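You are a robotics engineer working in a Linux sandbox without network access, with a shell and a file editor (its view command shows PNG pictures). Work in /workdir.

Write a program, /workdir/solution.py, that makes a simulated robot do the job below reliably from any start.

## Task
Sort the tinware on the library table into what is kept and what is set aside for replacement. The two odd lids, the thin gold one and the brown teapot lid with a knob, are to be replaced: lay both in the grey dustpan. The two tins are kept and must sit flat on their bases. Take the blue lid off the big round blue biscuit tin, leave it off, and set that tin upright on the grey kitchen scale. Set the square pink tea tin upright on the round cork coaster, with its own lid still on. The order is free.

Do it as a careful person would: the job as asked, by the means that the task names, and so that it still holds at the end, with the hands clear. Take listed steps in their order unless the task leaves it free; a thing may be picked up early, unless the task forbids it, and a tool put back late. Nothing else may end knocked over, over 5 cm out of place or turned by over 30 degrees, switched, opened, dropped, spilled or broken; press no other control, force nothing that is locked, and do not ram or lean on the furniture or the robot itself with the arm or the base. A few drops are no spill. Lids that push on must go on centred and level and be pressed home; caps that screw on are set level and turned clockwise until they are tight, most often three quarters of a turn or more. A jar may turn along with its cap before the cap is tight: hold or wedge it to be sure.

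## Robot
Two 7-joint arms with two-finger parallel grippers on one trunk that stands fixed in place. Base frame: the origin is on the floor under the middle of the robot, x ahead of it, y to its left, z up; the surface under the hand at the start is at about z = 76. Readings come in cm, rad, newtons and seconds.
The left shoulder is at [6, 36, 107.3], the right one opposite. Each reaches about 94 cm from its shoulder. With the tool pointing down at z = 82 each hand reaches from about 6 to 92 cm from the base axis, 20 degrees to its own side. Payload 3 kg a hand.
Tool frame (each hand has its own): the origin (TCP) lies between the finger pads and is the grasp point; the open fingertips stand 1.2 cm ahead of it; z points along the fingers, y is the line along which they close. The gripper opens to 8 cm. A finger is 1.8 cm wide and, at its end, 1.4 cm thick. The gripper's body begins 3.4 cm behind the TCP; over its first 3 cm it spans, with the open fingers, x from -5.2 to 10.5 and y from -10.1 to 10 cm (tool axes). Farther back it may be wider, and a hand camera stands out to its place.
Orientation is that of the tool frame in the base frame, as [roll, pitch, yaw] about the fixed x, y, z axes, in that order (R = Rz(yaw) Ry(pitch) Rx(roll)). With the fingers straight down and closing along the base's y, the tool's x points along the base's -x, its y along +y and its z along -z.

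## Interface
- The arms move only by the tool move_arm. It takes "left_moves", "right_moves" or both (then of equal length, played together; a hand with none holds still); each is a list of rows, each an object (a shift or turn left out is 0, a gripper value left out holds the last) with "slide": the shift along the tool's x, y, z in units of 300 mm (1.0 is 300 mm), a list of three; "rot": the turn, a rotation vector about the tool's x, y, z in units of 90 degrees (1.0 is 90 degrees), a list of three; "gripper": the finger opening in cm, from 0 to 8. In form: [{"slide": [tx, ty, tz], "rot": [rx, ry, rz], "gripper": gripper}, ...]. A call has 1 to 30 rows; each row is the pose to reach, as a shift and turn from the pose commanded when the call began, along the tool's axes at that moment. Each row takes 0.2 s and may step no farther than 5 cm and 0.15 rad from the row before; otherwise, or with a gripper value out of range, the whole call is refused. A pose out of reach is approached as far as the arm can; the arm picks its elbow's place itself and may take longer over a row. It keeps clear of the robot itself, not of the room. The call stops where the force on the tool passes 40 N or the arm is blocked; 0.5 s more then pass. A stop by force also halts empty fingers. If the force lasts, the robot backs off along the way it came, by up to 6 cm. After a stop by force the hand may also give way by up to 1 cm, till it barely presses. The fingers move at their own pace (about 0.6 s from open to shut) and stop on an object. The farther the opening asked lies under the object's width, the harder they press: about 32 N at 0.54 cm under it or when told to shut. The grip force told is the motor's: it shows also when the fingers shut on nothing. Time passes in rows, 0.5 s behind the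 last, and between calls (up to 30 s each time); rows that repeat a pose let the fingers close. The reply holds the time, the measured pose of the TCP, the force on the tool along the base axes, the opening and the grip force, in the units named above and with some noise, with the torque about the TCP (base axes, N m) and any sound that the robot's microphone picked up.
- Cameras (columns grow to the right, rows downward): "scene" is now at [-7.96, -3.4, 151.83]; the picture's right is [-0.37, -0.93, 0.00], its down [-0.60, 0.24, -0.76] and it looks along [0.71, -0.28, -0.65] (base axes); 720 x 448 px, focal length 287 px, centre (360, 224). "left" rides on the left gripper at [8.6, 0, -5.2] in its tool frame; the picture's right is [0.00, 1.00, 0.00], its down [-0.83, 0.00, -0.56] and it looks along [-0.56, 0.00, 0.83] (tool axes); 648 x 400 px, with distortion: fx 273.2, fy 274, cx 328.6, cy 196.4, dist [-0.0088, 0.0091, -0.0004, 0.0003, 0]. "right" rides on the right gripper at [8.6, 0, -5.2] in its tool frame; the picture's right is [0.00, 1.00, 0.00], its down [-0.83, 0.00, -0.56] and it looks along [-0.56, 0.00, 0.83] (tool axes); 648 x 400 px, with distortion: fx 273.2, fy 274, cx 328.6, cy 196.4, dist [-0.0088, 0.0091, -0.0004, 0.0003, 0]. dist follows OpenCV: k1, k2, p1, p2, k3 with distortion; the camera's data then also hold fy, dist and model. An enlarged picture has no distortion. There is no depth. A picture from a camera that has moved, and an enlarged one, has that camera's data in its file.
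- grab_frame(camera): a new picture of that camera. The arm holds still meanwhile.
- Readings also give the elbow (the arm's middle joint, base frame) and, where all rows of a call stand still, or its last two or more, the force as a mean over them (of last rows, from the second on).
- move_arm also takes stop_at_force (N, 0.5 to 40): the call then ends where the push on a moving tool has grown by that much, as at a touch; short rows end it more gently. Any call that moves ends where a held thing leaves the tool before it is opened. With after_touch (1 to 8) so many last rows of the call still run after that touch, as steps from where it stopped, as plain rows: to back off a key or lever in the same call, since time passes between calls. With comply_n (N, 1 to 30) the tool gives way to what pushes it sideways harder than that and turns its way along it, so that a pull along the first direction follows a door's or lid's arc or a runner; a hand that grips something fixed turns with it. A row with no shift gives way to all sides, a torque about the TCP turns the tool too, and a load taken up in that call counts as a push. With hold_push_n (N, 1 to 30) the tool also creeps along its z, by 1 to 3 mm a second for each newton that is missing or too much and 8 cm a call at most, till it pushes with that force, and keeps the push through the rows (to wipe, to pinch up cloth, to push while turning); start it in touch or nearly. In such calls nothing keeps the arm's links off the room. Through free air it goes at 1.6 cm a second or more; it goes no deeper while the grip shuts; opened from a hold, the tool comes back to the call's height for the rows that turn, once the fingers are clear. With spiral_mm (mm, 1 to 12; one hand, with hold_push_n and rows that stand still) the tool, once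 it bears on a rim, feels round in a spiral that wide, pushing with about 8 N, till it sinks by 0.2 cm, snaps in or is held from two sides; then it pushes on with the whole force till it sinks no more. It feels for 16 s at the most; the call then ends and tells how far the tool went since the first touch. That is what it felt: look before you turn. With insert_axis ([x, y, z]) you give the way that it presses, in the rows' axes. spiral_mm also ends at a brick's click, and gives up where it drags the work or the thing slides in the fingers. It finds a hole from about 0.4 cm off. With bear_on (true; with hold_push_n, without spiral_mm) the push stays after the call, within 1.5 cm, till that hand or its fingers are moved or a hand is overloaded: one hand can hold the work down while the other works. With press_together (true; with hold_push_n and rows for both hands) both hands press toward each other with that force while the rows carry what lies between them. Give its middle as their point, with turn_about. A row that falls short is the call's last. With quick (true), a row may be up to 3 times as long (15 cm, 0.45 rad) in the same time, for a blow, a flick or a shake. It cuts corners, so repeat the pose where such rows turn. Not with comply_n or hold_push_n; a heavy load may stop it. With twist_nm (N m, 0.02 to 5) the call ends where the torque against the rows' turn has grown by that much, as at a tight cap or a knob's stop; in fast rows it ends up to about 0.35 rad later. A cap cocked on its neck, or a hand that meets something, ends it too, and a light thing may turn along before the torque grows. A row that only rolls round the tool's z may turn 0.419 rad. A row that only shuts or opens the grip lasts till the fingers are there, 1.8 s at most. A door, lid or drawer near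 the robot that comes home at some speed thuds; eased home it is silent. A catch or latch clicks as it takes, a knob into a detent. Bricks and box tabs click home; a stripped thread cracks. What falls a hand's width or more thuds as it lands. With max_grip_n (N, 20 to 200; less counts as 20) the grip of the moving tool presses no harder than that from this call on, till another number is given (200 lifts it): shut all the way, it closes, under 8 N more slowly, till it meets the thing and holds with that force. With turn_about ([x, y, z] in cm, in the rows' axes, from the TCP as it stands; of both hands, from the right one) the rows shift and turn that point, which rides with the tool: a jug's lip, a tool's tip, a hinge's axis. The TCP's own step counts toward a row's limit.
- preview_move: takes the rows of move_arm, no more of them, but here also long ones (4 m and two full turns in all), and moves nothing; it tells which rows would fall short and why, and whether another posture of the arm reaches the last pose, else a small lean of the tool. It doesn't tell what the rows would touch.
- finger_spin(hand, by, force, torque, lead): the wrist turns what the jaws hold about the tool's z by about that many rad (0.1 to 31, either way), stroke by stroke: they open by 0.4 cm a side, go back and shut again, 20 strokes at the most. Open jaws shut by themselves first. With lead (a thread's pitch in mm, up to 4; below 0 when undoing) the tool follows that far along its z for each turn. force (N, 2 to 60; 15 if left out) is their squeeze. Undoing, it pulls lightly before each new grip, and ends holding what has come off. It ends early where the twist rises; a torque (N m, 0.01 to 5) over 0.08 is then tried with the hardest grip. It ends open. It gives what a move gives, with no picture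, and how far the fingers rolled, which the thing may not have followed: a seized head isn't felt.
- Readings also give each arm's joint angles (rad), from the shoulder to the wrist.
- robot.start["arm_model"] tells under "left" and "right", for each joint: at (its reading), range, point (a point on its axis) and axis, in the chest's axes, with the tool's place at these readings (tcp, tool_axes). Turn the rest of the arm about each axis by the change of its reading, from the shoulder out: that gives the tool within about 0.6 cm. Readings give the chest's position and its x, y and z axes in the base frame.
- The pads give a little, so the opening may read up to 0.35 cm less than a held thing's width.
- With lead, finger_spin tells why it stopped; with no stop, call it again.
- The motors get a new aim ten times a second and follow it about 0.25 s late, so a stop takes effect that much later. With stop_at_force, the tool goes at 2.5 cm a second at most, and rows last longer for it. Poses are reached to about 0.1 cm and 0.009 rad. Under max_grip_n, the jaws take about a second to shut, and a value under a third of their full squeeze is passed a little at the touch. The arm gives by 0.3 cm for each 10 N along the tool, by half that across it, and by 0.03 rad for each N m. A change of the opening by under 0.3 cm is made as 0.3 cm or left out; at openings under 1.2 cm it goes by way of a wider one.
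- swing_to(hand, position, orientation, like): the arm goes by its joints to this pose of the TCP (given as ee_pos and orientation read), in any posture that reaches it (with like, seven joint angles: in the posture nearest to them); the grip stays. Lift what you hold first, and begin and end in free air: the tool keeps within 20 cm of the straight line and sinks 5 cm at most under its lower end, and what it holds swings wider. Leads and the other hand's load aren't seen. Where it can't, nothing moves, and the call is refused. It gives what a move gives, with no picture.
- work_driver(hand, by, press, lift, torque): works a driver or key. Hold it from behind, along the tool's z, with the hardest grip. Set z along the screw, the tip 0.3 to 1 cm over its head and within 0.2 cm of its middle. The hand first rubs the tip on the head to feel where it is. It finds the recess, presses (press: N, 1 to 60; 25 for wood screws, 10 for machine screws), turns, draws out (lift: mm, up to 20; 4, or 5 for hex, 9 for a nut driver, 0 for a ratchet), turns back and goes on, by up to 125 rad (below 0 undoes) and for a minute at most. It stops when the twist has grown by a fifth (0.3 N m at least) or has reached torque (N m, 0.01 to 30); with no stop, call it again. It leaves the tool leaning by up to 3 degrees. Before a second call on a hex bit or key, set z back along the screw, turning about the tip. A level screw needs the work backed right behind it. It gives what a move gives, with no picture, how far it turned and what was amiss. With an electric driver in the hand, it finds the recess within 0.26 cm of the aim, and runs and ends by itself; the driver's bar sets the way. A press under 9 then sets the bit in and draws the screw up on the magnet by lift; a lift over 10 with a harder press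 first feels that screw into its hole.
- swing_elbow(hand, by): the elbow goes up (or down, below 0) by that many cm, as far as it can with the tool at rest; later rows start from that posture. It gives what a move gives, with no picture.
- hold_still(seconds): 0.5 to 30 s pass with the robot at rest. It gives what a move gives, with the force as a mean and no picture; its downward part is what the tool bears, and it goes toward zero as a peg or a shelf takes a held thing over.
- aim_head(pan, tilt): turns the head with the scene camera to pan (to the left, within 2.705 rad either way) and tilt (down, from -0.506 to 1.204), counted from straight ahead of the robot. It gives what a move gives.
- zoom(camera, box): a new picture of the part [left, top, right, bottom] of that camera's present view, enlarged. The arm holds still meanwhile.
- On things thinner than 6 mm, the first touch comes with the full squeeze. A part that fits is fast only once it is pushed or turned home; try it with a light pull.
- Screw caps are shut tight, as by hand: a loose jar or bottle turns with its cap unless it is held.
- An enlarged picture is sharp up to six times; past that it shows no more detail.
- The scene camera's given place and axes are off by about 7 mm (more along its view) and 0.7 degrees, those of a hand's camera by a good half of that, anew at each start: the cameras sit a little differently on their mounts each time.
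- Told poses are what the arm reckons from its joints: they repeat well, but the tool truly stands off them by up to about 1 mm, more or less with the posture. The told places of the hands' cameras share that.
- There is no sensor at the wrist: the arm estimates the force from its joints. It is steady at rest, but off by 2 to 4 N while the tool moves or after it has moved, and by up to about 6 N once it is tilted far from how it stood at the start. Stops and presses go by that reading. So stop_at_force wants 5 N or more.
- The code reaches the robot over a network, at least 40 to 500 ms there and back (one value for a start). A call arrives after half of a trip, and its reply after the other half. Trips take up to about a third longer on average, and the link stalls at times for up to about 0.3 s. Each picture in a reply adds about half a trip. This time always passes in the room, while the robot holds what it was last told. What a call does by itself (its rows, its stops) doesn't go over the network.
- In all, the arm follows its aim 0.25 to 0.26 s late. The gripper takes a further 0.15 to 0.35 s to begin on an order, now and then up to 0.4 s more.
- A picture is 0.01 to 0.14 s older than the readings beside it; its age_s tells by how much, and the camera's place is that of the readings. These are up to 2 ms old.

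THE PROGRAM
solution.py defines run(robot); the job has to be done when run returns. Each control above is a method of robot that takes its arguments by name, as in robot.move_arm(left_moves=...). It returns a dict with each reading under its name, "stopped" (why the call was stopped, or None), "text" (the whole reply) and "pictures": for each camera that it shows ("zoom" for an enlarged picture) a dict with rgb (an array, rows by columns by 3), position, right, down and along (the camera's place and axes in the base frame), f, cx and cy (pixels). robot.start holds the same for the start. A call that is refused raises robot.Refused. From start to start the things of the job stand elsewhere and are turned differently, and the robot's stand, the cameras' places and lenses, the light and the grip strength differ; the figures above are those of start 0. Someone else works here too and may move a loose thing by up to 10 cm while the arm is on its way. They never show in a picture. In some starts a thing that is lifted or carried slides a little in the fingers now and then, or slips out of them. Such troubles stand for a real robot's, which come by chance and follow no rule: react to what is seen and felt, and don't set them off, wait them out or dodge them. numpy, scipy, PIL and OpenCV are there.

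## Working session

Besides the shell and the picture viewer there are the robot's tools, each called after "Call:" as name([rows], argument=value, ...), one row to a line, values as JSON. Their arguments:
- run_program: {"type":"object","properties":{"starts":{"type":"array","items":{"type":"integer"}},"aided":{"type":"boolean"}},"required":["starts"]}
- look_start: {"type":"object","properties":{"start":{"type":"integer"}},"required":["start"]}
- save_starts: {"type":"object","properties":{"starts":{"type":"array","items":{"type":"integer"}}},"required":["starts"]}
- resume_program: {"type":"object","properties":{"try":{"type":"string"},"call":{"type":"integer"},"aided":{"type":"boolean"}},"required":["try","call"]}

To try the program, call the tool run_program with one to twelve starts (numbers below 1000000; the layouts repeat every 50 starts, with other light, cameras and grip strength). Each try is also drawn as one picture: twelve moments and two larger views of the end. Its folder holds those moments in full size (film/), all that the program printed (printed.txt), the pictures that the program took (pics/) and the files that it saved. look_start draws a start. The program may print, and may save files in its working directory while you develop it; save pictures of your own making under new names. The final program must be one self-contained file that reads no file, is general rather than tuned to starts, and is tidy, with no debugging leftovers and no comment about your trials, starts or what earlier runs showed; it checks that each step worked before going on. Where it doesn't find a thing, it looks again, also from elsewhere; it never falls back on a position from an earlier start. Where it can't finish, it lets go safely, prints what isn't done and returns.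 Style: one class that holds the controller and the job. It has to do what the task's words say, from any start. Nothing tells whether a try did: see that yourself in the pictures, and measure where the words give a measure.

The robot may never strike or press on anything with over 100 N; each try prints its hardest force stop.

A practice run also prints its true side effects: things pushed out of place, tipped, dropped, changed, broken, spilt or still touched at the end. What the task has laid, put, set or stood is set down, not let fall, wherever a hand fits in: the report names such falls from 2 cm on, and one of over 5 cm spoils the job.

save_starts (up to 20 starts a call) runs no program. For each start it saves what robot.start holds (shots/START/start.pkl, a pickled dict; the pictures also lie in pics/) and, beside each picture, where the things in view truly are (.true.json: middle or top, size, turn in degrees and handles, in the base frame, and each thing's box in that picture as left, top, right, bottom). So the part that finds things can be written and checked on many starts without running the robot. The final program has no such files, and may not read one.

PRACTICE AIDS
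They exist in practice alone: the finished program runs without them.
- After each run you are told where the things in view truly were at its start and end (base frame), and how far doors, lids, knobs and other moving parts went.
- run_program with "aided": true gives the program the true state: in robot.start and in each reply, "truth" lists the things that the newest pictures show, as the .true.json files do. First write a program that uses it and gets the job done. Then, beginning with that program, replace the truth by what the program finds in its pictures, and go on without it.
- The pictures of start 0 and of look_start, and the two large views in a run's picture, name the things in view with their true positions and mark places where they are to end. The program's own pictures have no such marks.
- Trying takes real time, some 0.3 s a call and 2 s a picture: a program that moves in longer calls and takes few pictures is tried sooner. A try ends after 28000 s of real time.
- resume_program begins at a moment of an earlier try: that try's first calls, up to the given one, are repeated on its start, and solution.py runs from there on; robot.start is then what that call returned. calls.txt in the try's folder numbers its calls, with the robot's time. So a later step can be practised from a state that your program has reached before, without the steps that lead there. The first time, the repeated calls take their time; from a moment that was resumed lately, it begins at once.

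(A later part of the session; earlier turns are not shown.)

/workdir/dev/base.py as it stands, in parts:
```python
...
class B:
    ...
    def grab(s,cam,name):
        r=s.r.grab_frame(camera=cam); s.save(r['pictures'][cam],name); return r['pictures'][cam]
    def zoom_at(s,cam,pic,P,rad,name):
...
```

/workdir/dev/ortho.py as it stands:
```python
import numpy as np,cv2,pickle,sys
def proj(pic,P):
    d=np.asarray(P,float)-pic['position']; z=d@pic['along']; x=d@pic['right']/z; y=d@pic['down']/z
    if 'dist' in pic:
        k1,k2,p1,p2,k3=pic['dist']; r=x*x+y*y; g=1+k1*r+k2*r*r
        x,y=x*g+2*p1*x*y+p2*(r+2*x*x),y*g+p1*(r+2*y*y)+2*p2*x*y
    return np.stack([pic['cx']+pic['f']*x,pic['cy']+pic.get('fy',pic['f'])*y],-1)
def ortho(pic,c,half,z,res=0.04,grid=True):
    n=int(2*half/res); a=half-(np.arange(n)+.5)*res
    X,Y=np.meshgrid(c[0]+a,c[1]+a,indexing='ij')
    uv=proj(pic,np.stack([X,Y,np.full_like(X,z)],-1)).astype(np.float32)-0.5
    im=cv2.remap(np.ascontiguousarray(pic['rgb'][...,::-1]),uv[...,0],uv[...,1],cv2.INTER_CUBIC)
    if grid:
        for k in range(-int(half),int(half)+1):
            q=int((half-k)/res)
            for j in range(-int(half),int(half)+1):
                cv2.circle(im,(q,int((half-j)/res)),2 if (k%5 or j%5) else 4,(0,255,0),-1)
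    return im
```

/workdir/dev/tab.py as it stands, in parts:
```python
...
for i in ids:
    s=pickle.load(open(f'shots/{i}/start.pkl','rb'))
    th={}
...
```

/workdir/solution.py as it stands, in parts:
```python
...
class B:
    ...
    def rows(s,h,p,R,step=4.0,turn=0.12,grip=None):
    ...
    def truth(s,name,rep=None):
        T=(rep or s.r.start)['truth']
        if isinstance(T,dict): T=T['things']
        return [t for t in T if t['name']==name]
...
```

Call:
run_program(starts=[12], aided=true)

```text
start 12: the program ran to its end; ended at 253 s after 121 calls; force stops 0; side effects: none; picture: runs/006_start12/film.png
truly, at the start (base frame, cm): wax tin lid middle [50.2, 29.0, 85.2], turned -90.0 degrees; dustpan top [39.2, -31.2, 76.5], turned 95.0 degrees; teapot lid middle [67.4, -0.9, 78.0], turned -175.0 degrees; biscuit tin middle [57.0, 30.0, 80.2], turned -90.0 degrees; kitchen scale pan top [89.8, 19.0, 77.8], turned -90.0 degrees; tea tin middle [48.7, -2.5, 81.6], turned 171.0 degrees; coaster middle [63.1, 12.6, 76.3], turned 83.0 degrees; lid middle [57.0, 30.0, 84.8], turned -90.0 degrees; lid middle [48.7, -2.5, 86.7], turned 171.0 degrees; mug middle [69.0, -16.0, 80.7], turned -70.0 degrees; kettle lid middle [92.4, -15.6, 97.5], turned to -0.0 degrees (shut 0.0, open 82.0); teaspoon middle [59.0, -27.0, 76.7], turned -85.0 degrees; mug middle [74.0, -30.0, 80.7], turned -120.0 degrees; kettle switch middle [81.7, -18.1, 79.8], turned to 0.0 degrees (shut 0.0, open 14.0); milk jug middle [85.0, -1.0, 81.0], turned 90.0 degrees; dustpan middle [39.5, -35.0, 79.2], turned 95.0 degrees
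truly, at the end (base frame, cm): wax tin lid middle [50.2, 29.0, 85.2], turned -90.0 degrees; dustpan top [39.2, -31.2, 76.5], turned 95.0 degrees; teapot lid middle [67.4, -0.9, 78.0], turned -175.0 degrees; biscuit tin middle [57.0, 30.0, 80.2], turned -90.0 degrees; kitchen scale pan top [89.8, 19.0, 77.8], turned -90.0 degrees; tea tin middle [42.7, -0.6, 81.6], turned 149.0 degrees; coaster middle [63.1, 12.6, 76.3], turned 83.0 degrees; dustpan middle [39.5, -35.0, 79.2], turned 95.0 degrees; teaspoon middle [59.0, -27.0, 76.7], turned -85.0 degrees; lid middle [42.7, -0.6, 86.7], turned 149.0 degrees; mug middle [69.0, -16.0, 80.7], turned -70.0 degrees; mug middle [74.0, -30.0, 80.7], turned -120.0 degrees; book middle [66.0, -48.0, 77.5], turned -179.0 degrees; right table drawer middle [46.1, -43.3, 65.3], slid to 0.0 (shut 0.0, open 28.1); lid middle [57.0, 30.0, 84.8], turned -90.0 degrees; kettle switch middle [81.7, -18.1, 79.8], turned to 0.0 degrees (shut 0.0, open 14.0)
truly, parts that move: kettle lid turns from 0 (shut) to 82 (open) degrees: -0 at the start, -0 to -0 on the way, -0 at the end; kettle switch turns from 0 (shut) to 14 (open) degrees: 0 at the start, 0 to 0 on the way, 0 at the end; right table drawer slides from 0 (shut) to 281 (open) mm: 0 at the start, 0 to 0 on the way, 0 at the end; middle table drawer slides from 0 (shut) to 281 (open) mm: 0 at the start, 0 to 0 on the way, 0 at the end; kitchen scale tare button slides from 0 (shut) to 2 (open) mm: -0 at the start, -0 to -0 on the way, -0 at the end

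0 0 0.35 ['every row is in reach', 'every row is in reach', 'every row is in reach', 'every row is in reach', 'every row is in reach']
0.4 0 0 ['X: row 2, 3, 4 (row ', 'every row is in reach', 'every row is in reach', 'every row is in reach', 'every row is in reach']
0.4 1.57 0 ['X: row 2, 3, 4 (row ', 'every row is in reach', 'every row is in reach', 'every row is in reach', 'every row is in reach']
0.4 -1.57 0 ['X: row 2, 3, 4 (row ', 'every row is in reach', 'every row is in reach', 'every row is in reach', 'every row is in reach']
0.4 0 0.35 ['every row is in reach', 'every row is in reach', 'every row is in reach', 'every row is in reach', 'every row is in reach']
every row is in reach
84.5 0 0 stop False [ 0.000e+00  1.000e-02 -8.451e+01] [2.5, 0.6, -0.3] [48.7, -2.5, 81.6] 171.0 in [([48.7, -2.5, 81.6], 171.0, 0)] -> [48.7, -2.5, 81.6] 171.0 0
84.2 0 0 stop False [-3.000e-02 -1.000e-02 -8.419e+01] [2.7, 0.3, 1.5] [48.7, -2.5, 81.6] 171.0 in [([48.7, -2.5, 81.6], 169.0, 0)] -> [48.7, -2.6, 81.6] 171.0 0
84.0 0 0 stop True [ 5.300e+00 -7.000e-02 -8.406e+01] [0.7, -0.7, 1.7] [48.7, -2.6, 81.6] 171.0 in [([48.5, -2.5, 81.6], 171.0, 0)] -> [48.5, -2.5, 81.6] 171.0 0
84.8 0 0 stop False [ 6.000e-02 -1.000e-02 -8.478e+01] [1.7, -0.6, 0.6] [48.5, -2.5, 81.6] 171.0 in [([48.5, -2.5, 81.6], 171.0, 0)] -> [48.5, -2.5, 81.6] 171.0 0
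85.1 0 0 stop False [ 6.00e-02  2.00e-02 -8.51e+01] [2.3, -0.2, -0.1] [48.5, -2.5, 81.6] 171.0 in [([48.5, -2.5, 81.6], 171.0, 0)] -> [48.5, -2.5, 81.6] 171.0 0
85.4 0 0 stop False [-2.000e-02 -8.000e-02 -8.548e+01] [3.5, -0.1, 0.2] [48.5, -2.5, 81.6] 171.0 in [([45.6, -1.9, 81.6], 170.0, 0)] -> [45.7, -1.9, 81.6] 171.0 0
84.6 0.2 0 stop False [ 3.000e-02  3.000e-02 -8.458e+01] [2.6, -0.5, -0.1] [45.7, -1.9, 81.6] 171.0 in [([45.7, -1.9, 81.6], 171.0, 0)] -> [45.7, -1.9, 81.6] 171.0 0
84.6 -0.35 0 stop False [ 1.00e-02 -2.00e-02 -8.46e+01] [2.4, -0.2, -0.1] [45.7, -1.9, 81.6] 171.0 in [([45.5, -1.7, 81.6], 170.0, 0)] -> [45.5, -1.7, 81.6] 170.0 0
84.6 0.5 0 stop False [-0.000e+00  1.000e-02 -8.466e+01] [2.4, 0.5, -0.3] [45.5, -1.7, 81.6] 170.0 in [([45.2, -1.9, 81.6], 171.0, 0)] -> [45.3, -1.9, 81.6] 171.0 0
84.6 0 4 stop False [-2.000e-02 -2.000e-02 -8.455e+01] [1.3, -0.4, 0.3] [45.3, -1.9, 81.6] 171.0 in [([45.3, -1.9, 81.6], 171.0, 0)] -> [45.3, -1.9, 81.6] 171.0 0
84.6 -0.8 0 stop False [ 2.000e-02  2.000e-02 -8.453e+01] [2.7, -0.8, 0.6] [45.3, -1.9, 81.6] 171.0 in [([42.7, -0.6, 81.6], 149.0, 0)] -> [42.7, -0.6, 81.6] 149.0 0
```

Call:
save_starts(starts=[50,51,52,53,54,55,56,57,58,59,60,61,62,63,64,65,66,67,68,69])

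```text
shots/50: start.pkl, pics/000_scene.true.json, pics/000_right.true.json, pics/000_left.true.json
shots/51: start.pkl, pics/000_scene.true.json, pics/000_right.true.json, pics/000_left.true.json
shots/52: start.pkl, pics/000_scene.true.json, pics/000_right.true.json, pics/000_left.true.json
shots/53: start.pkl, pics/000_scene.true.json, pics/000_right.true.json, pics/000_left.true.json
shots/54: start.pkl, pics/000_scene.true.json, pics/000_right.true.json, pics/000_left.true.json
shots/55: start.pkl, pics/000_scene.true.json, pics/000_right.true.json, pics/000_left.true.json
shots/56: start.pkl, pics/000_scene.true.json, pics/000_right.true.json, pics/000_left.true.json
shots/57: start.pkl, pics/000_scene.true.json, pics/000_right.true.json, pics/000_left.true.json
shots/58: start.pkl, pics/000_scene.true.json, pics/000_right.true.json, pics/000_left.true.json
shots/59: start.pkl, pics/000_scene.true.json, pics/000_right.true.json, pics/000_left.true.json
shots/60: start.pkl, pics/000_scene.true.json, pics/000_right.true.json, pics/000_left.true.json
shots/61: start.pkl, pics/000_scene.true.json, pics/000_right.true.json, pics/000_left.true.json
shots/62: start.pkl, pics/000_scene.true.json, pics/000_right.true.json, pics/000_left.true.json
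shots/63: start.pkl, pics/000_scene.true.json, pics/000_right.true.json, pics/000_left.true.json
shots/64: start.pkl, pics/000_scene.true.json, pics/000_right.true.json, pics/000_left.true.json
shots/65: start.pkl, pics/000_scene.true.json, pics/000_right.true.json, pics/000_left.true.json
shots/66: start.pkl, pics/000_scene.true.json, pics/000_right.true.json, pics/000_left.true.json
shots/67: start.pkl, pics/000_scene.true.json, pics/000_right.true.json, pics/000_left.true.json
shots/68: start.pkl, pics/000_scene.true.json, pics/000_right.true.json, pics/000_left.true.json
shots/69: start.pkl, pics/000_scene.true.json, pics/000_right.true.json, pics/000_left.true.json
```

Call:
save_starts(starts=[100,101,102,103,104,105,106,107,108,109,110,111,112,113,114,115,116,117,118,119])

```text
shots/100: start.pkl, pics/000_scene.true.json, pics/000_right.true.json, pics/000_left.true.json
shots/101: start.pkl, pics/000_scene.true.json, pics/000_right.true.json, pics/000_left.true.json
shots/102: start.pkl, pics/000_scene.true.json, pics/000_right.true.json, pics/000_left.true.json
shots/103: start.pkl, pics/000_scene.true.json, pics/000_right.true.json, pics/000_left.true.json
shots/104: start.pkl, pics/000_scene.true.json, pics/000_right.true.json, pics/000_left.true.json
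shots/105: start.pkl, pics/000_scene.true.json, pics/000_right.true.json, pics/000_left.true.json
shots/106: start.pkl, pics/000_scene.true.json, pics/000_right.true.json, pics/000_left.true.json
shots/107: start.pkl, pics/000_scene.true.json, pics/000_right.true.json, pics/000_left.true.json
shots/108: start.pkl, pics/000_scene.true.json, pics/000_right.true.json, pics/000_left.true.json
shots/109: start.pkl, pics/000_scene.true.json, pics/000_right.true.json, pics/000_left.true.json
shots/110: start.pkl, pics/000_scene.true.json, pics/000_right.true.json, pics/000_left.true.json
shots/111: start.pkl, pics/000_scene.true.json, pics/000_right.true.json, pics/000_left.true.json
shots/112: start.pkl, pics/000_scene.true.json, pics/000_right.true.json, pics/000_left.true.json
shots/113: start.pkl, pics/000_scene.true.json, pics/000_right.true.json, pics/000_left.true.json
shots/114: start.pkl, pics/000_scene.true.json, pics/000_right.true.json, pics/000_left.true.json
shots/115: start.pkl, pics/000_scene.true.json, pics/000_right.true.json, pics/000_left.true.json
shots/116: start.pkl, pics/000_scene.true.json, pics/000_right.true.json, pics/000_left.true.json
shots/117: start.pkl, pics/000_scene.true.json, pics/000_right.true.json, pics/000_left.true.json
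shots/118: start.pkl, pics/000_scene.true.json, pics/000_right.true.json, pics/000_left.true.json
shots/119: start.pkl, pics/000_scene.true.json, pics/000_right.true.json, pics/000_left.true.json
```

```bash
cd /workdir; head -4 runs/006_start12/printed.txt | cut -c1-150; df -h . | tail -1; cat > dev/orth_all.py <<'E'
import sys,glob,os,json; sys.path.insert(0,'dev')
from ortho import *
ids=sorted(int(os.path.basename(p)) for p in glob.glob('shots/*'))
ims=[]
for i in ids:
    s=pickle.load(open(f'shots/{i}/start.pkl','rb')); pic=s['pictures']['scene']
    X,Y=np.meshgrid(np.arange(110,10,-.5),np.arange(75,-75,-.5),indexing='ij')
    uv=proj(pic,np.stack([X,Y,np.full_like(X,76)],-1)).astype(np.float32)-0.5
    im=cv2.remap(np.ascontiguousarray(pic['rgb'][...,::-1]),uv[...,0],uv[...,1],cv2.INTER_LINEAR)
    cv2.putText(im,str(i),(3,14),0,.5,(0,255,255),1); ims.append(im)
M=np.vstack([np.hstack(ims[k:k+7]) for k in range(0,56,7)]); cv2.imwrite('dev/m1.png',M)
E
python3 dev/orth_all.py
```

```text
0 0 0 ['X: row 2, 3, 4 (row ', 'every row is in reach', 'every row is in reach', 'every row is in reach', 'every row is in reach']
0 1.57 0 ['X: row 2, 3, 4 (row ', 'every row is in reach', 'every row is in reach', 'every row is in reach', 'every row is in reach']
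0 -1.57 0 ['X: row 2, 3, 4 (row ', 'every row is in reach', 'every row is in reach', 'every row is in reach', 'every row is in reach']
0 0 0.35 ['every row is in reach', 'every row is in reach', 'every row is in reach', 'every row is in reach', 'every row is in reach']
/dev/vda        252G  1.7G   80G   3% /
```

View /workdir/dev/m1.png

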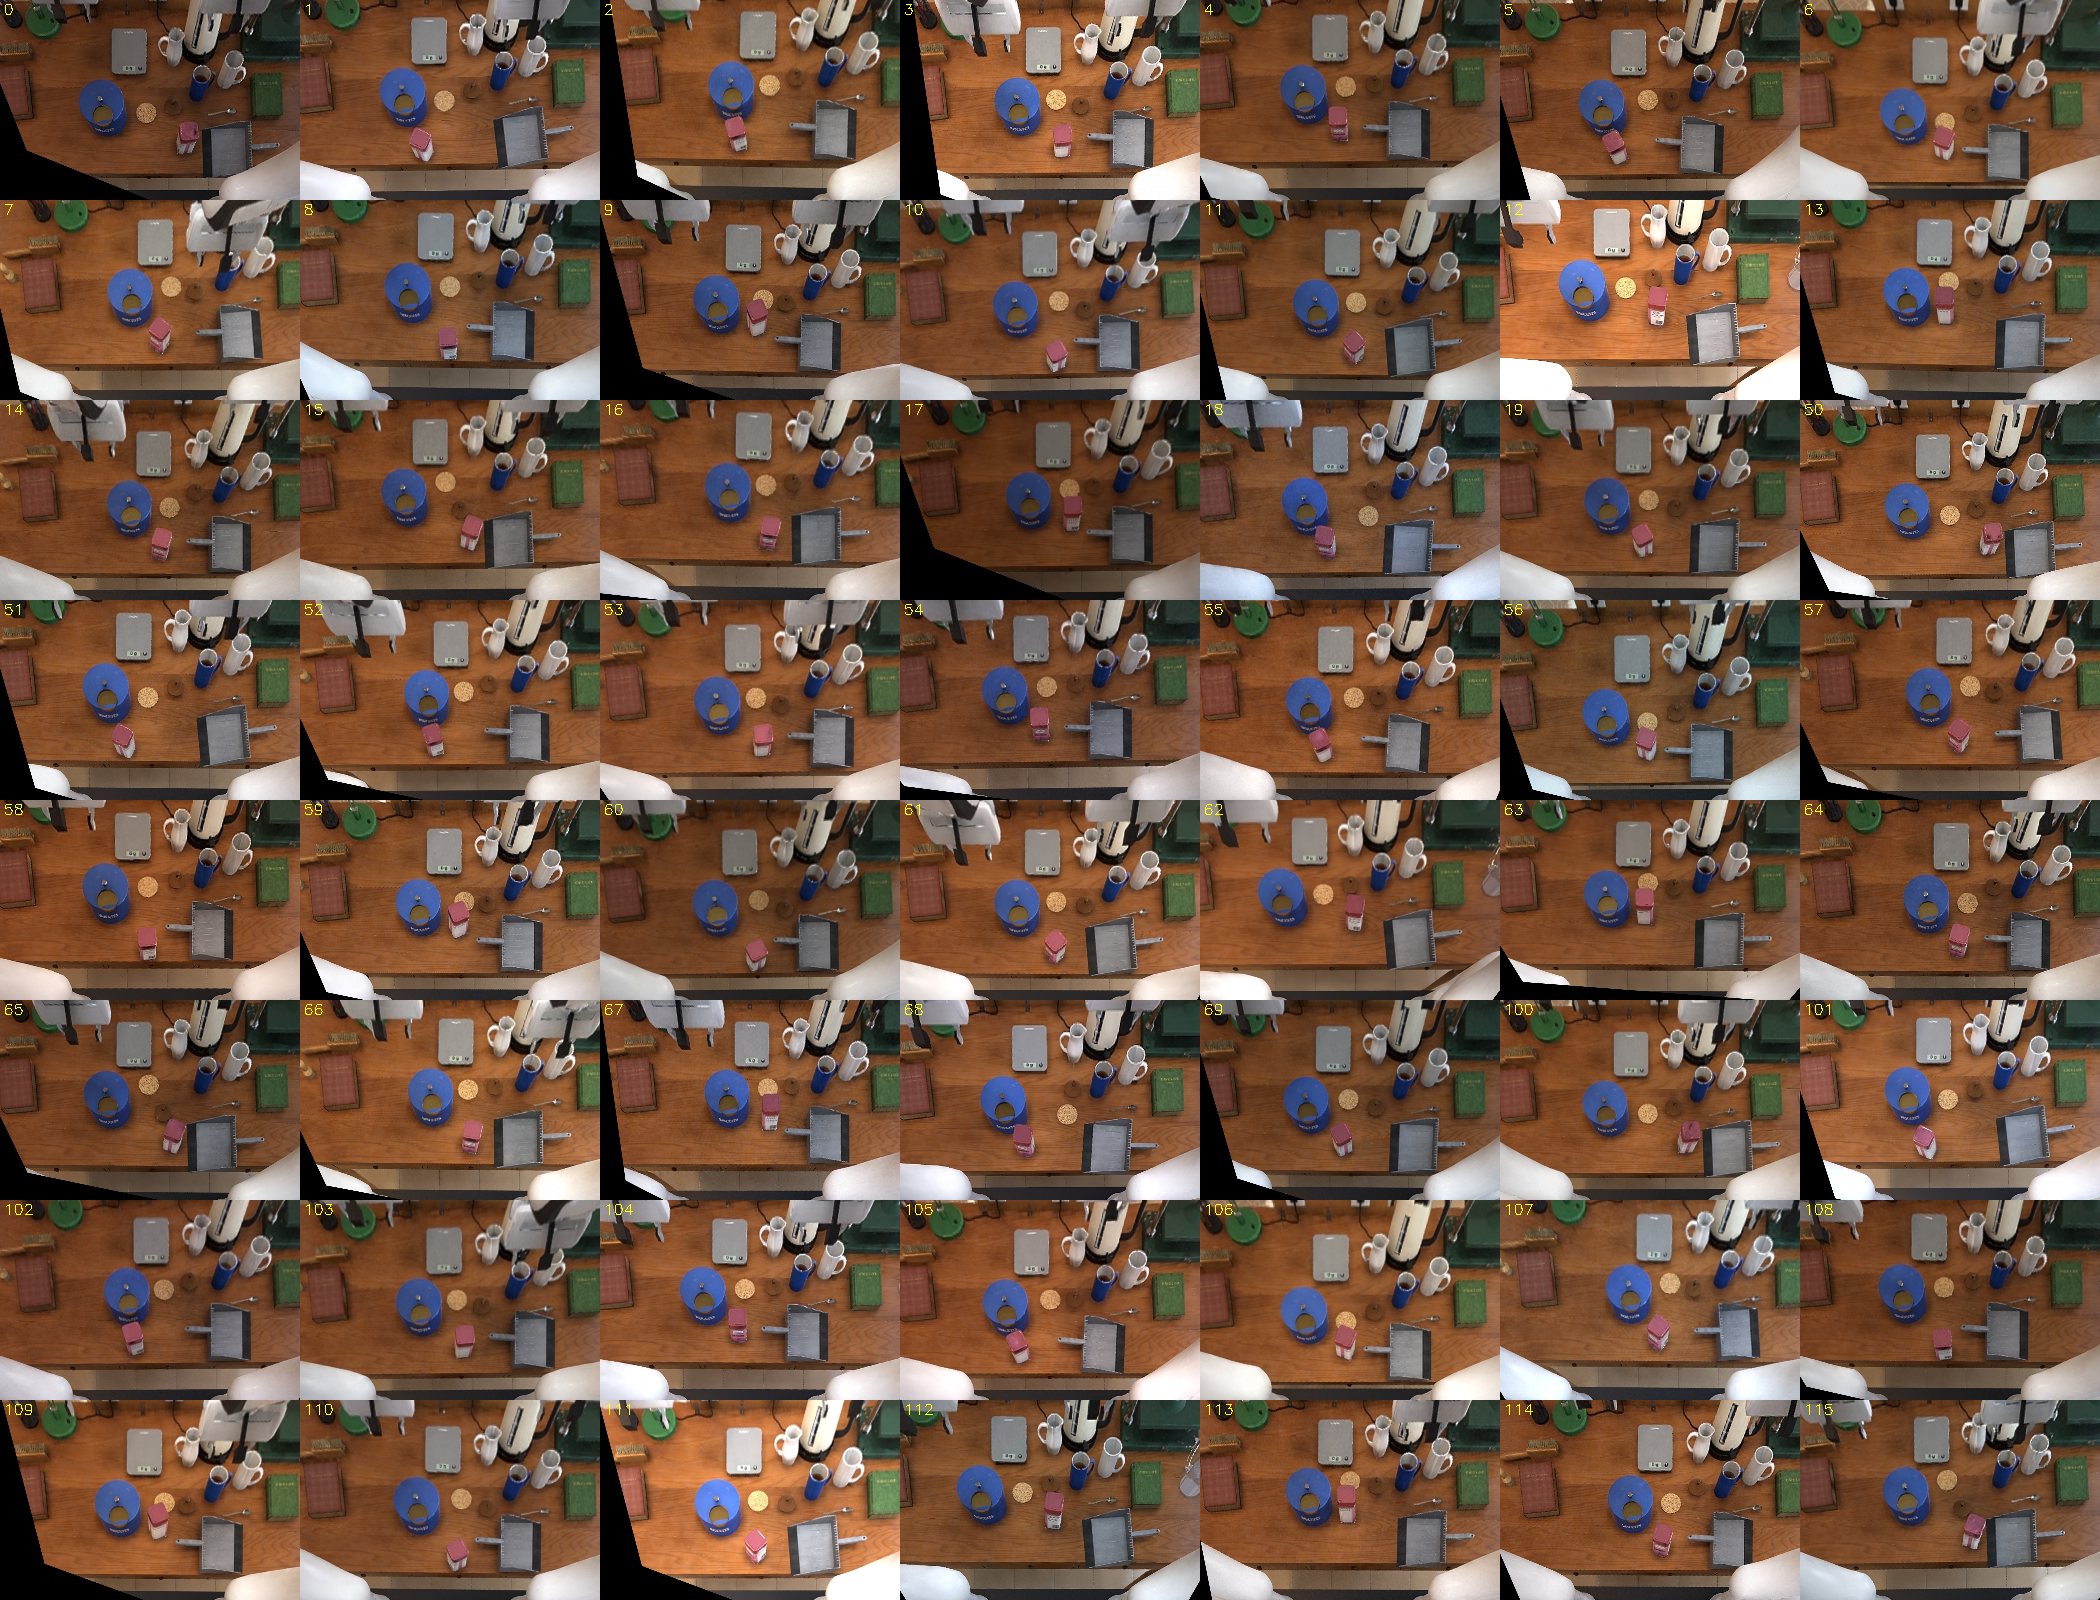

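```bash
cd /workdir; cat > dev/skel.py <<'E'
import numpy as np, cv2, json
from scipy.spatial.transform import Rotation
from scipy import ndimage
TABLE=76.0
HANDS={'left':1,'right':-1}
RADIUS=dict(pot=4.3,gold=4.4,cover=10.1,tin=9.8,tea=5.2,coaster=5.0)
HEIGHT=dict(pot=4.0,gold=1.1,cover=3.4,tin=8.5,tea=11.6,coaster=0.6)
HOLD=dict(pot=(0,3.6,5.0),gold=(4.35,1.4,2.4),cover=(0,3.2,5.0),tin=(9.65,7.2,3.2),tea=(0,8.7,8.0))
GX,GY=np.meshgrid(np.arange(10.,116),np.arange(-80.,81),indexing='ij')
def way(a): return np.array([np.cos(a),np.sin(a)])
class Lost(Exception): pass
class Job:
    def __init__(s,robot):
        s.robot=robot; s.now=robot.start; s.at={}; s.aim={h:np.zeros(5) for h in HANDS}; s.n=0; s.truth={}; s.log={}; s.all={}
        s.note(s.now,'start')
        for h in HANDS: s.aim[h]=s.sensed(h)
    def note(s,r,what):
        for t in r.get('truth',[]):
            n=t['name']
            if n=='lid': n='cover' if t['size'][0]>15 else 'tealid'
            if n=='dustpan' and 'top' not in t: continue
            k={'wax tin lid':'gold','teapot lid':'pot','biscuit tin':'tin','tea tin':'tea','dustpan':'pan','kitchen scale pan':'scale'}.get(n,n)
            if k=='mug': k+=str(int(t['yaw']))
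            p=np.array(t.get('centre',t.get('top')))
            if k in s.truth and k not in('biscuit','tealid',getattr(s,'busy',None)):
                q=np.array(s.truth[k].get('centre',s.truth[k].get('top')))
                if np.linalg.norm(p-q)>0.6: print('   !! moved',k,q,p,t.get('yaw'),t.get('tilt'),'call',s.n,what,[np.round(s.aim[h][:3]) for h in HANDS])
            s.truth[k]=t
        if r.get('pictures'):
            s.log[s.n]=dict(tag=getattr(s,'tag',''),seen=[t for t in r['truth']],all=dict(s.truth))
            json.dump(s.log,open('truth.json','w'))
    def call(s,what,**kw):
        r=getattr(s.robot,what)(**kw); s.n+=1; s.note(r,what)
        if 'left_ee_pos' in r: s.now=r
        return r
    @staticmethod
    def frame(p): return Rotation.from_euler('ZY',[p[3],p[4]]).as_matrix()*[-1,1,-1]
    def sensed(s,h):
        R=Rotation.from_euler('xyz',s.now[h+'_orientation']).as_matrix()
        yaw=np.arctan2(-R[0,1],R[1,1]); yaw+=2*np.pi*round((s.aim[h][3]-yaw)/(2*np.pi))
        return np.array([*s.now[h+'_ee_pos'],yaw,np.arctan2(-R[:2,2]@way(yaw),-R[2,2])])
    def row(s,h,p):
        R=s.frame(s.aim[h])
        return {'slide':((p[:3]-s.aim[h][:3])@R/30).tolist(),'rot':(Rotation.from_matrix(R.T@s.frame(p)).as_rotvec()/(np.pi/2)).tolist()}
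    def move(s,h,*path,pace=4.0,grip=None,guard=None):
        steps=[]; last=s.aim[h]
        for p in path:
            p=np.asarray(p,float); n=int(np.ceil(max(np.linalg.norm(p[:3]-last[:3])/pace,np.linalg.norm(p[3:]-last[3:])/0.13,1e-3)))
            steps+=list(np.linspace(last,p,n+1)[1:]); last=p
        for k in range(0,len(steps),30):
            part=steps[k:k+30]; rows=[s.row(h,p) for p in part]
            if grip is not None: rows[0]['gripper']=grip
            r=s.call('move_arm',**{h+'_moves':rows},**({'stop_at_force':guard} if guard else {}))
            s.aim[h]=part[-1].copy(); miss=s.sensed(h)-s.aim[h]
            if r['stopped'] or np.linalg.norm(miss[:3])>0.6 or np.abs(miss[3:]).max()>0.04:
                s.aim[h]+=miss
                if not(guard and 'as much as was asked' in (r['stopped'] or '')): print('   stop',h,np.round(miss,2),r['stopped'],'w',r[h+'_width'],'call',s.n)
                return False
            s.aim[h]+=0.25*miss
        return True
    def grip(s,h,w):
        s.call('move_arm',**{h+'_moves':[{'gripper':w}]*2}); return s.now[h+'_width']
    def snap(s,cam,tag):
        s.tag=tag; r=s.call('grab_frame',camera=cam); s.sync(); return r['pictures'][cam]
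    def sync(s):
        for k in ('pot','gold','cover','tin','tea','coaster','pan','scale'):
            t=s.truth.get(k)
            if t is None: continue
            if 'top' in t: s.at[k]=np.array([*t['top'],np.radians(t['yaw'])])
            else: s.at[k]=np.array([*t['centre'][:2],t['centre'][2]-t['size'][2]/2,np.radians(t['yaw'])])
    def park(s,h):
        a=s.aim[h]; s.move(h,[a[0],a[1],max(a[2],104),a[3],a[4]],[42,52*HANDS[h],112,0,0])
    def relief(s,skip=()):
        H=np.full(GX.shape,TABLE)
        def disc(c,r,z): H[np.hypot(GX-c[0],GY-c[1])<=r]=np.maximum(H,z)[np.hypot(GX-c[0],GY-c[1])<=r]
        for k,t in s.truth.items():
            if k.startswith('mug') or k in('milk jug','kettle','book','teaspoon'): disc(t['centre'],t['size'][0]/2,t['foot_top_z'][1])
        for k,p in s.at.items():
            if k in skip: continue
            u=(GX-p[0])*np.cos(p[3])+(GY-p[1])*np.sin(p[3]); v=np.abs((GY-p[1])*np.cos(p[3])-(GX-p[0])*np.sin(p[3]))
            if k=='pan':
                h=np.where((u>-9)&(u<13.5)&(v<12.5),np.where((u<-7.6)|(v>10.8),np.interp(u,[-3,13.5],[82.4,76.8]),76.4),0)
                H=np.maximum(H,np.where((u>-21)&(u<-8)&(v<1.8),82.4,h))
            elif k=='scale': H=np.maximum(H,np.where((np.hypot(GX-p[0],GY-p[1])<13),77.9,0))
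            elif k=='cover': disc(p,10.1,p[2]+1.9); disc(p,1.2,p[2]+3.4)
            else: disc(p,RADIUS[k],p[2]+HEIGHT[k])
        return H
    @staticmethod
    def widen(H,r):
        a=np.arange(-int(r),int(r)+1); return cv2.dilate(H,(np.hypot(*np.meshgrid(a,a))<=r).astype(np.uint8))
    @staticmethod
    def under(H,P): return ndimage.map_coordinates(H,[P[...,0]-GX[0,0],P[...,1]-GY[0,0]],order=0,mode='nearest')
    def hold(s,name,c,yaw,side,tilt):
        r,up,_=HOLD[name]; return np.array([*(c[:2]+side*r*way(yaw+np.pi/2)),c[2]+up+0.5*abs(tilt),yaw,tilt])
    def strain(s,h,p):
        d=p[:2]-[6,36*HANDS[h]]; R=s.frame(p); w=np.append(d,p[2]-107.3)-20.7*R[:,2]
        out=w-R[:,2]*(w@R[:,2]); far=np.linalg.norm(w-8.8*out/np.linalg.norm(out))
        twist=abs(p[3]-np.arctan2(w[1],w[0]))
        return 0.3*max(0,far-65)+30*max(0,far-70.8)+0.3*max(0,28-far)+30*max(0,22.5-far)+0.3*twist+100*max(0,twist-1.9)
    def headroom(s,H,p,opening):
        body=[[x,y,-3.4] for x in(-4,-2,0,2,4) for y in np.arange(-10,11,2)]+[[x,y,-3.4] for x in(6.5,8.5,10.5) for y in(-2,0,2)]+[[x,y*(opening/2+1.4),0.3] for x in(-.9,.9) for y in(-1,1)]
        P=p[:3]+np.array(body)@s.frame(p).T
        return (P[:,2]-s.under(H,P)).min()
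    def plan(s,name,goals):
        c=s.at[name]; H=s.relief([name]); maps=[(s.widen(H,1),20),(s.widen(H,3),0.5)]; op=HOLD[name][2]
        def crowd(p): return sum(w*max(0,0.3-s.headroom(M,p,op)) for M,w in maps)
        def cost(h,p):
            if name!='tea': return s.strain(h,p)+crowd(p),0
            alts=[(s.strain(h,p)+crowd(p)+max(crowd(q:=p+np.r_[6.4*e*way(p[3]),0,0,0])+s.strain(h,q),0)+0.5*(e>0),e) for e in(-1,1)]
            return min(alts)
        free=np.radians(np.arange(-180,180,15)); picks=c[3]+np.pi/2*np.arange(-4,5) if name=='tea' else free
        plans=[]
        for h in HANDS:
            for side in((-1,1) if HOLD[name][0] else (0,)):
                for tilt in((0,-0.4,0.4) if name in('pot','tin') else (0,)):
                    A=[cost(h,s.hold(name,c,y,side,tilt)) for y in picks]
                    for g in goals:
                        B=[cost(h,s.hold(name,g,y,side,tilt)) for y in free]
                        a=np.array([q[0] for q in A])
                        if name=='gold' and c[2]>80: a=a+np.array([5*max(0,np.linalg.norm(s.hold(name,c,y,side,0)[:2]-s.at['cover'][:2])-8.8) for y in picks])
                        T=a[:,None]+np.array([q[0] for q in B])+0.4*np.abs(picks[:,None]-free)+4*abs(tilt)
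                        i,j=np.unravel_index(T.argmin(),T.shape)
                        plans.append(dict(cost=T[i,j],hand=h,side=side,tilt=tilt,yaw=picks[i],end=free[j],goal=g,entry=A[i][1],exit=B[j][1]))
        plans.sort(key=lambda p:p['cost'])
        for p in plans[:6]:
            h=p['hand']; a=s.hold(name,c,p['yaw'],p['side'],p['tilt']); b=s.hold(name,p['goal'],p['end'],p['side'],p['tilt']); up=np.array([0,0,12,0,0])
            r=s.call('preview_move',**{h+'_moves':[s.row(h,q) for q in((s.aim[h]+a+up)/2,a+up,a,(a+b)/2+up/2,b,b+up)]})
            print('  plan',name,{k:np.round(v,2).tolist() if k!='hand' else v for k,v in p.items()},r['text'][:120])
            if 'short' not in r['text']: return p
        return plans[0]
    def route(s,name,p,start):
        H=s.relief([name]); F=s.widen(H,RADIUS[name]+1.2); B=s.widen(H,1.5); g=p['goal']; d=g[:2]-start[:2]; L=np.linalg.norm(d)
        best=None
        for bend in(0,-6,6,-12,12,-20,20):
            t=np.linspace(0,1,int((L+2*abs(bend))/2.2)+3)
            xy=start[:2]+t[:,None]*d+bend*np.sin(np.pi*t)[:,None]*np.array([-d[1],d[0]])/max(L,1)
            yaw=p['yaw']+t*(p['end']-p['yaw'])
            foot=np.maximum(s.under(F,xy),TABLE)+1.2
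            foot[0]=start[2]+1.2; foot[-1]=g[2]+1.2
            P=np.array([s.hold(name,np.r_[xy[k],foot[k]],yaw[k],p['side'],p['tilt']) for k in range(len(t))])
            P[1:-1,2]+=[max(0,1-s.headroom(B,q,0)) for q in P[1:-1]]
            z=ndimage.maximum_filter1d(P[:,2],3,mode='nearest'); k=np.arange(len(t))
            P[:,2]=(z[None,:]-2.0*np.abs(k[:,None]-k[None,:])).max(1)
            cost=(P[:,2]-TABLE-HOLD[name][1]).sum()+len(t)*1.0+sum(max(0,s.strain(p['hand'],q)-3) for q in P)+50*np.maximum(0,30-xy[:,0]).sum()
            if best is None or cost<best[0]: best=(cost,bend,P)
        print('  route bend',best[1],'top',np.round(best[2][:,2].max()-HOLD[name][1]-TABLE,1))
        return best[2]
    def look(s,h,c,yaw,tag,rise=20):
        a=s.aim[h]; z=max(102,a[2])
        p=np.array([c[0],c[1],c[2]+rise,yaw,0.])
        while s.strain(h,p)>3 and np.hypot(p[0]-6,p[1]-36*HANDS[h])>50: p[:2]-=(p[:2]-[6,36*HANDS[h]])*0.02
        if np.linalg.norm(a[:2]-p[:2])>12: s.move(h,[a[0],a[1],z,a[3],a[4]],[p[0],p[1],max(z,p[2]),yaw,0],p)
        else: s.move(h,p)
        return s.snap(h,tag)
    def transfer(s,name,goals,dest):
        p=s.plan(name,goals()); h=p['hand']; other='left' if h=='right' else 'right'
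        if abs(s.aim[other][1])<50 or s.aim[other][2]<110: s.park(other)
        g=p['goal']; s.look(h,np.r_[s.at[dest][:2] if dest else g[:2],TABLE],np.arctan2(g[1]-36*HANDS[h],g[0]-6),'dest_'+str(dest),27)
        up=np.array([0,0,1.,0,0])
        for k in range(4):
            c=s.at[name].copy(); a=s.hold(name,c,p['yaw'],p['side'],p['tilt']); q=s.aim[h]
            if k==0: s.move(h,[q[0],q[1],103,q[3],q[4]],[a[0],a[1],103,a[3],a[4]],a+14*up,grip=HOLD[name][2])
            s.snap(h,'hover_'+name)
            if np.linalg.norm(s.at[name][:2]-c[:2])>1: return False
            if name=='tea':
                e=np.r_[6.4*p['entry']*way(a[3]),0,0,0]
                s.move(h,a+e+6*up); s.snap(h,'near_'+name)
            else:
                s.move(h,a+5*up); s.snap(h,'near_'+name)
            if np.linalg.norm(s.at[name][:2]-c[:2])>0.5: s.move(h,a+14*up); return False
            break
        if name=='tea':
            s.move(h,a+e,pace=1,guard=8); s.snap(h,'entry_tea'); s.move(h,a,pace=0.4,guard=6)
        elif name in('gold','cover'):
            s.move(h,a+0.9*up,pace=1,guard=6); s.move(h,a-0.6*up,pace=0.1,guard=5); print('  touch',np.round(s.aim[h][2]-a[2],2)); s.move(h,s.aim[h]+0.12*up)
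        else: s.move(h,a,pace=0.5,guard=6)
        s.busy=name
        w=s.grip(h,0); f=s.now[h+'_grip_force']; f0=s.now[h+'_contact_force'][2]
        s.snap(h,'held0_'+name)
        p['goal']=min(goals(),key=lambda g:np.linalg.norm(g-p['goal']))
        P=s.route(name,p,c)
        ok=s.move(h,s.aim[h]+(2.6 if name=='cover' else 1.2)*up,pace=0.4)
        s.snap(h,'held1_'+name); T=lambda:(s.truth[name]['centre'],s.truth[name]['tilt'],'rel',np.round((np.array(s.truth[name]['centre'])-s.sensed(h)[:3])@s.frame(s.sensed(h)),2),'w',s.now[h+'_width'],s.now[h+'_grip_force'],'Fz',s.now[h+'_contact_force'][2],s.now[h+'_moment'])
        print('  held',name,w,f,f0,*T())
        if name=='cover':
            print('  tin',s.truth['tin']['foot_top_z']); P[:8,2]=np.maximum(P[:8,2],s.aim[h][2])
        m=len(P)*2//3
        ok=ok and s.move(h,*P[1:m],pace=2.6)
        s.snap(h,'carry_'+name); print('  mid',*T())
        ok=ok and s.move(h,*P[m:],pace=2.6)
        s.snap(h,'over_'+name); print('  over',*T())
        b=s.hold(name,p['goal'],p['end'],p['side'],p['tilt'])
        if ok:
            s.move(h,b+1.0*up,pace=1,guard=6) and s.move(h,b-1.0*up,pace=0.1,guard=5)
            print('  down',np.round(s.aim[h][2]-b[2],2),*T())
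        s.grip(h,HOLD[name][2])
        if name=='tea': s.move(h,s.aim[h]+np.r_[6.4*p['exit']*way(b[3]),0,0,0],pace=0.6)
        s.move(h,s.aim[h]+3*up,pace=1); s.move(h,s.aim[h]+12*up)
        s.snap(h,'after_'+name); s.busy=None; print('  after',*T())
        return ok and np.linalg.norm(s.at[name][:2]-min(goals(),key=lambda g:np.linalg.norm(g-p['goal']))[:2])<2
    def slots(s,other):
        P=s.at['pan']; G=[np.r_[P[:2]+k*4.9*way(P[3]+np.pi/2)+0.5*way(P[3]),76.35] for k in(-1,1)]
        return [g for g in G if np.linalg.norm(g[:2]-s.at[other][:2])>7]
    def spot(s):
        D=ndimage.distance_transform_edt(s.relief(['cover'])<=TABLE); T=s.at['tin']
        cost=np.hypot(GX-T[0]+6,GY-T[1]-24)+100*(D<13)+100*(GX<40); k=np.unravel_index(cost.argmin(),cost.shape)
        return [np.array([GX[k],GY[k],TABLE])]
    def survey(s):
        for h in HANDS: s.park(h)
        s.snap('scene','survey')
        for box in([130,90,430,330],[330,90,630,330]): s.tag='zoom'; s.call('zoom',camera='scene',box=box)
    def run(s):
        s.call('aim_head',pan=0.0,tilt=0.82); s.survey()
        for h in HANDS:
            for x,y,z,yaw,tilt in((48,0,104,-1.2,0),(48,0,112,0,0.3),(48,0,104,1.2,0)):
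                s.move(h,[x,y+6*HANDS[h],z,yaw-0.6*HANDS[h],tilt]); s.snap(h,'calib')
            s.park(h)
        for name,goals,dest in(('pot',lambda:s.slots('gold'),'pan'),('gold',lambda:s.slots('pot'),'pan'),('cover',s.spot,None),('tin',lambda:[s.at['scale'][:3]],'scale'),('tea',lambda:[s.at['coaster'][:3]+[0,0,.6]],'coaster')):
            for k in range(4):
                print(name,k,'t',s.now['time'],'call',s.n)
                if s.transfer(name,goals,dest): break
                s.survey()
                if s.truth[name]['tilt']>25: print('  TIPPED',name,s.truth[name]); break
        s.survey()
def run(robot): Job(robot).run()
E
cp dev/skel.py solution.py
```

```text
(no output)
```

Call:
run_program(starts=[2], aided=true)

```text
start 2: the program ran to its end; ended at 397 s after 235 calls; force stops 2, the hardest at 90 N; side effects: coaster tipped; scale was pushed out of place; coaster was pushed out of place; picture: runs/009_start2/film.png
truly, at the start (base frame, cm): wax tin lid middle [50.2, 9.0, 85.2], turned -90.0 degrees; dustpan top [42.0, -37.0, 76.5], turned -90.0 degrees; teapot lid middle [68.9, -19.7, 78.0], turned 111.0 degrees; biscuit tin middle [57.0, 10.0, 80.2], turned -90.0 degrees; kitchen scale pan top [89.8, -1.0, 77.8], turned -90.0 degrees; tea tin middle [36.5, 7.3, 81.6], turned -162.0 degrees; coaster middle [65.1, -7.2, 76.3], turned -179.0 degrees; lid middle [57.0, 10.0, 84.8], turned -90.0 degrees; mug middle [69.0, -36.0, 80.7], turned -70.0 degrees; lid middle [36.5, 7.3, 86.7], turned -162.0 degrees; kettle lid middle [92.4, -35.6, 97.5], turned to -0.0 degrees (shut 0.0, open 82.0); mug middle [74.0, -50.0, 80.7], turned -120.0 degrees; teaspoon middle [59.0, -47.0, 76.7], turned -85.0 degrees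; kettle switch middle [81.7, -38.1, 79.8], turned to 0.0 degrees (shut 0.0, open 14.0); dustpan middle [42.0, -33.2, 79.2], turned -90.0 degrees; milk jug middle [85.0, -21.0, 81.0], turned 90.0 degrees
truly, at the end (base frame, cm): wax tin lid middle [37.2, -36.6, 76.8], turned -90.0 degrees; dustpan top [42.0, -37.0, 76.5], turned -90.0 degrees; teapot lid middle [47.0, -37.6, 78.4], turned 81.0 degrees; biscuit tin middle [92.5, -3.9, 82.1], turned -79.0 degrees; tea tin middle [63.9, -15.0, 82.2], turned -165.0 degrees; coaster middle [63.9, -15.0, 76.3], turned -65.0 degrees; dustpan middle [42.0, -33.2, 79.2], turned -90.0 degrees; teaspoon middle [59.0, -47.0, 76.7], turned -85.0 degrees; lid middle [51.0, 34.0, 77.7], turned -91.0 degrees; book middle [67.0, 56.0, 77.5], turned 38.0 degrees; mug middle [69.0, -36.0, 80.7], turned -70.0 degrees
truly, parts that move: kettle lid turns from 0 (shut) to 82 (open) degrees: -0 at the start, -0 to -0 on the way, -0 at the end; kettle switch turns from 0 (shut) to 14 (open) degrees: 0 at the start, 0 to 0 on the way, 0 at the end; kitchen scale tare button slides from 0 (shut) to 2 (open) mm: -0 at the start, -0 to 2 on the way, 1.7 at the end; middle table drawer slides from 0 (shut) to 281 (open) mm: 0 at the start, 0 to 0 on the way, 0 at the end; right table drawer slides from 0 (shut) to 281 (open) mm: 0 at the start, 0 to 0 on the way, 0 at the end; left table drawer slides from 0 (shut) to 281 (open) mm: 0 at the start, 0 to 0 on the way, 0 at the end
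rm is stretched; short by 0.4 cm and 0.087 rad; no clear postur
  plan tin {'cost': 315.37, 'hand': 'right', 'side': 1, 'tilt': 0.4, 'yaw': 2.36, 'end': 2.36, 'goal': [101.2, -6.2, 77.8], 'entry': 0, 'exit': 0} right hand would fall short: row 1, 2, 3, 4, 5, 6 (row 1: joint 3 at its end (1 is at the shoulder); short by 4.5 cm and
  plan tin {'cost': 322.72, 'hand': 'right', 'side': -1, 'tilt': 0.4, 'yaw': -1.57, 'end': -1.83, 'goal': [101.2, -6.2, 77.8], 'entry': 0, 'exit': 0} right hand would fall short: row 1, 2, 3, 4, 5, 6 (row 1: joint 3 at its end (1 is at the shoulder); short by 0.7 cm and
  plan tin {'cost': 434.35, 'hand': 'right', 'side': 1, 'tilt': 0, 'yaw': 1.83, 'end': 1.83, 'goal': [101.2, -6.2, 77.8], 'entry': 0, 'exit': 0} right hand would fall short: row 1, 2, 3, 4, 5, 6 (row 1: joint 3 at its end (1 is at the shoulder); short by 2.2 cm and
  plan tin {'cost': 434.44, 'hand': 'right', 'side': -1, 'tilt': 0, 'yaw': -1.31, 'end': -1.31, 'goal': [101.2, -6.2, 77.8], 'entry': 0, 'exit': 0} right hand would fall short: row 2, 3, 4, 5, 6 (row 2: the arm is stretched; short by 2.3 cm and 1.326 rad; no clear pos
   stop right [-0.67 -1.42  3.68 -0.11  0.05] None w 3.17 call 185
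  route bend 0 top 3.3
  held tin 0.29 32.2 0.4 [92.6, -4.1, 83.1] 1 rel [ 1.24 -9.32  3.17] w 0.29 32.1 Fz -4.5 [0.28, 0.82, 0.14]
   stop right [-4.93  1.01 -0.08 -0.   -0.  ] None w 0.3 call 194
  mid [92.8, -4.2, 83.1] 1 rel [ 1.2  -9.35  3.1 ] w 0.3 32.2 Fz -4.5 [0.34, 0.89, 0.15]
  over [92.8, -4.2, 83.1] 1 rel [ 1.2  -9.35  3.1 ] w 0.3 32.2 Fz -4.5 [0.34, 0.89, 0.15]
   stop right [-0.14  0.01 -3.93 -0.   -0.  ] None w 3.19 call 199
  after [92.5, -3.9, 82.1] 0 rel [ 5.72 -9.08 14.3 ] w 3.19 0.1 Fz 1.9 [0.28, 0.41, 0.16]
   stop right [ 41.59  49.97 -12.4    1.3   -0.4 ] None w 3.19 call 202
tea 0 t 338.8 call 205
  plan tea {'cost': 0.49, 'hand': 'right', 'side': 0, 'tilt': 0, 'yaw': 0.31, 'end': 0.26, 'goal': [63.9, -15.0, 76.6], 'entry': -1, 'exit': -1} every row is in reach
  route bend 0 top 1.8
  held tea 7.35 32.0 1.0 [36.5, 7.3, 82.8] 0 rel [-0.06  0.    3.05] w 7.35 32.3 Fz -2.8 [0.04, 0.25, -0.18]
  mid [53.2, -6.3, 82.9] 0 rel [0.04 0.03 3.02] w 7.35 32.2 Fz -1.4 [-0.03, 0.4, -0.14]
  over [63.9, -15.0, 83.4] 0 rel [ 0.04 -0.05  3.02] w 7.35 32.0 Fz -1.8 [0.14, 0.31, -0.13]
  down -0.03 [63.9, -15.0, 82.3] 0 rel [0.03 0.01 2.97] w 7.35 32.0 Fz -0.2 [0.05, 0.23, 0.14]
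  after [63.9, -15.0, 82.2] 0 rel [-6.28 -0.1  18.13] w 8.0 0.1 Fz 0.7 [0.01, 0.43, -0.06]
```

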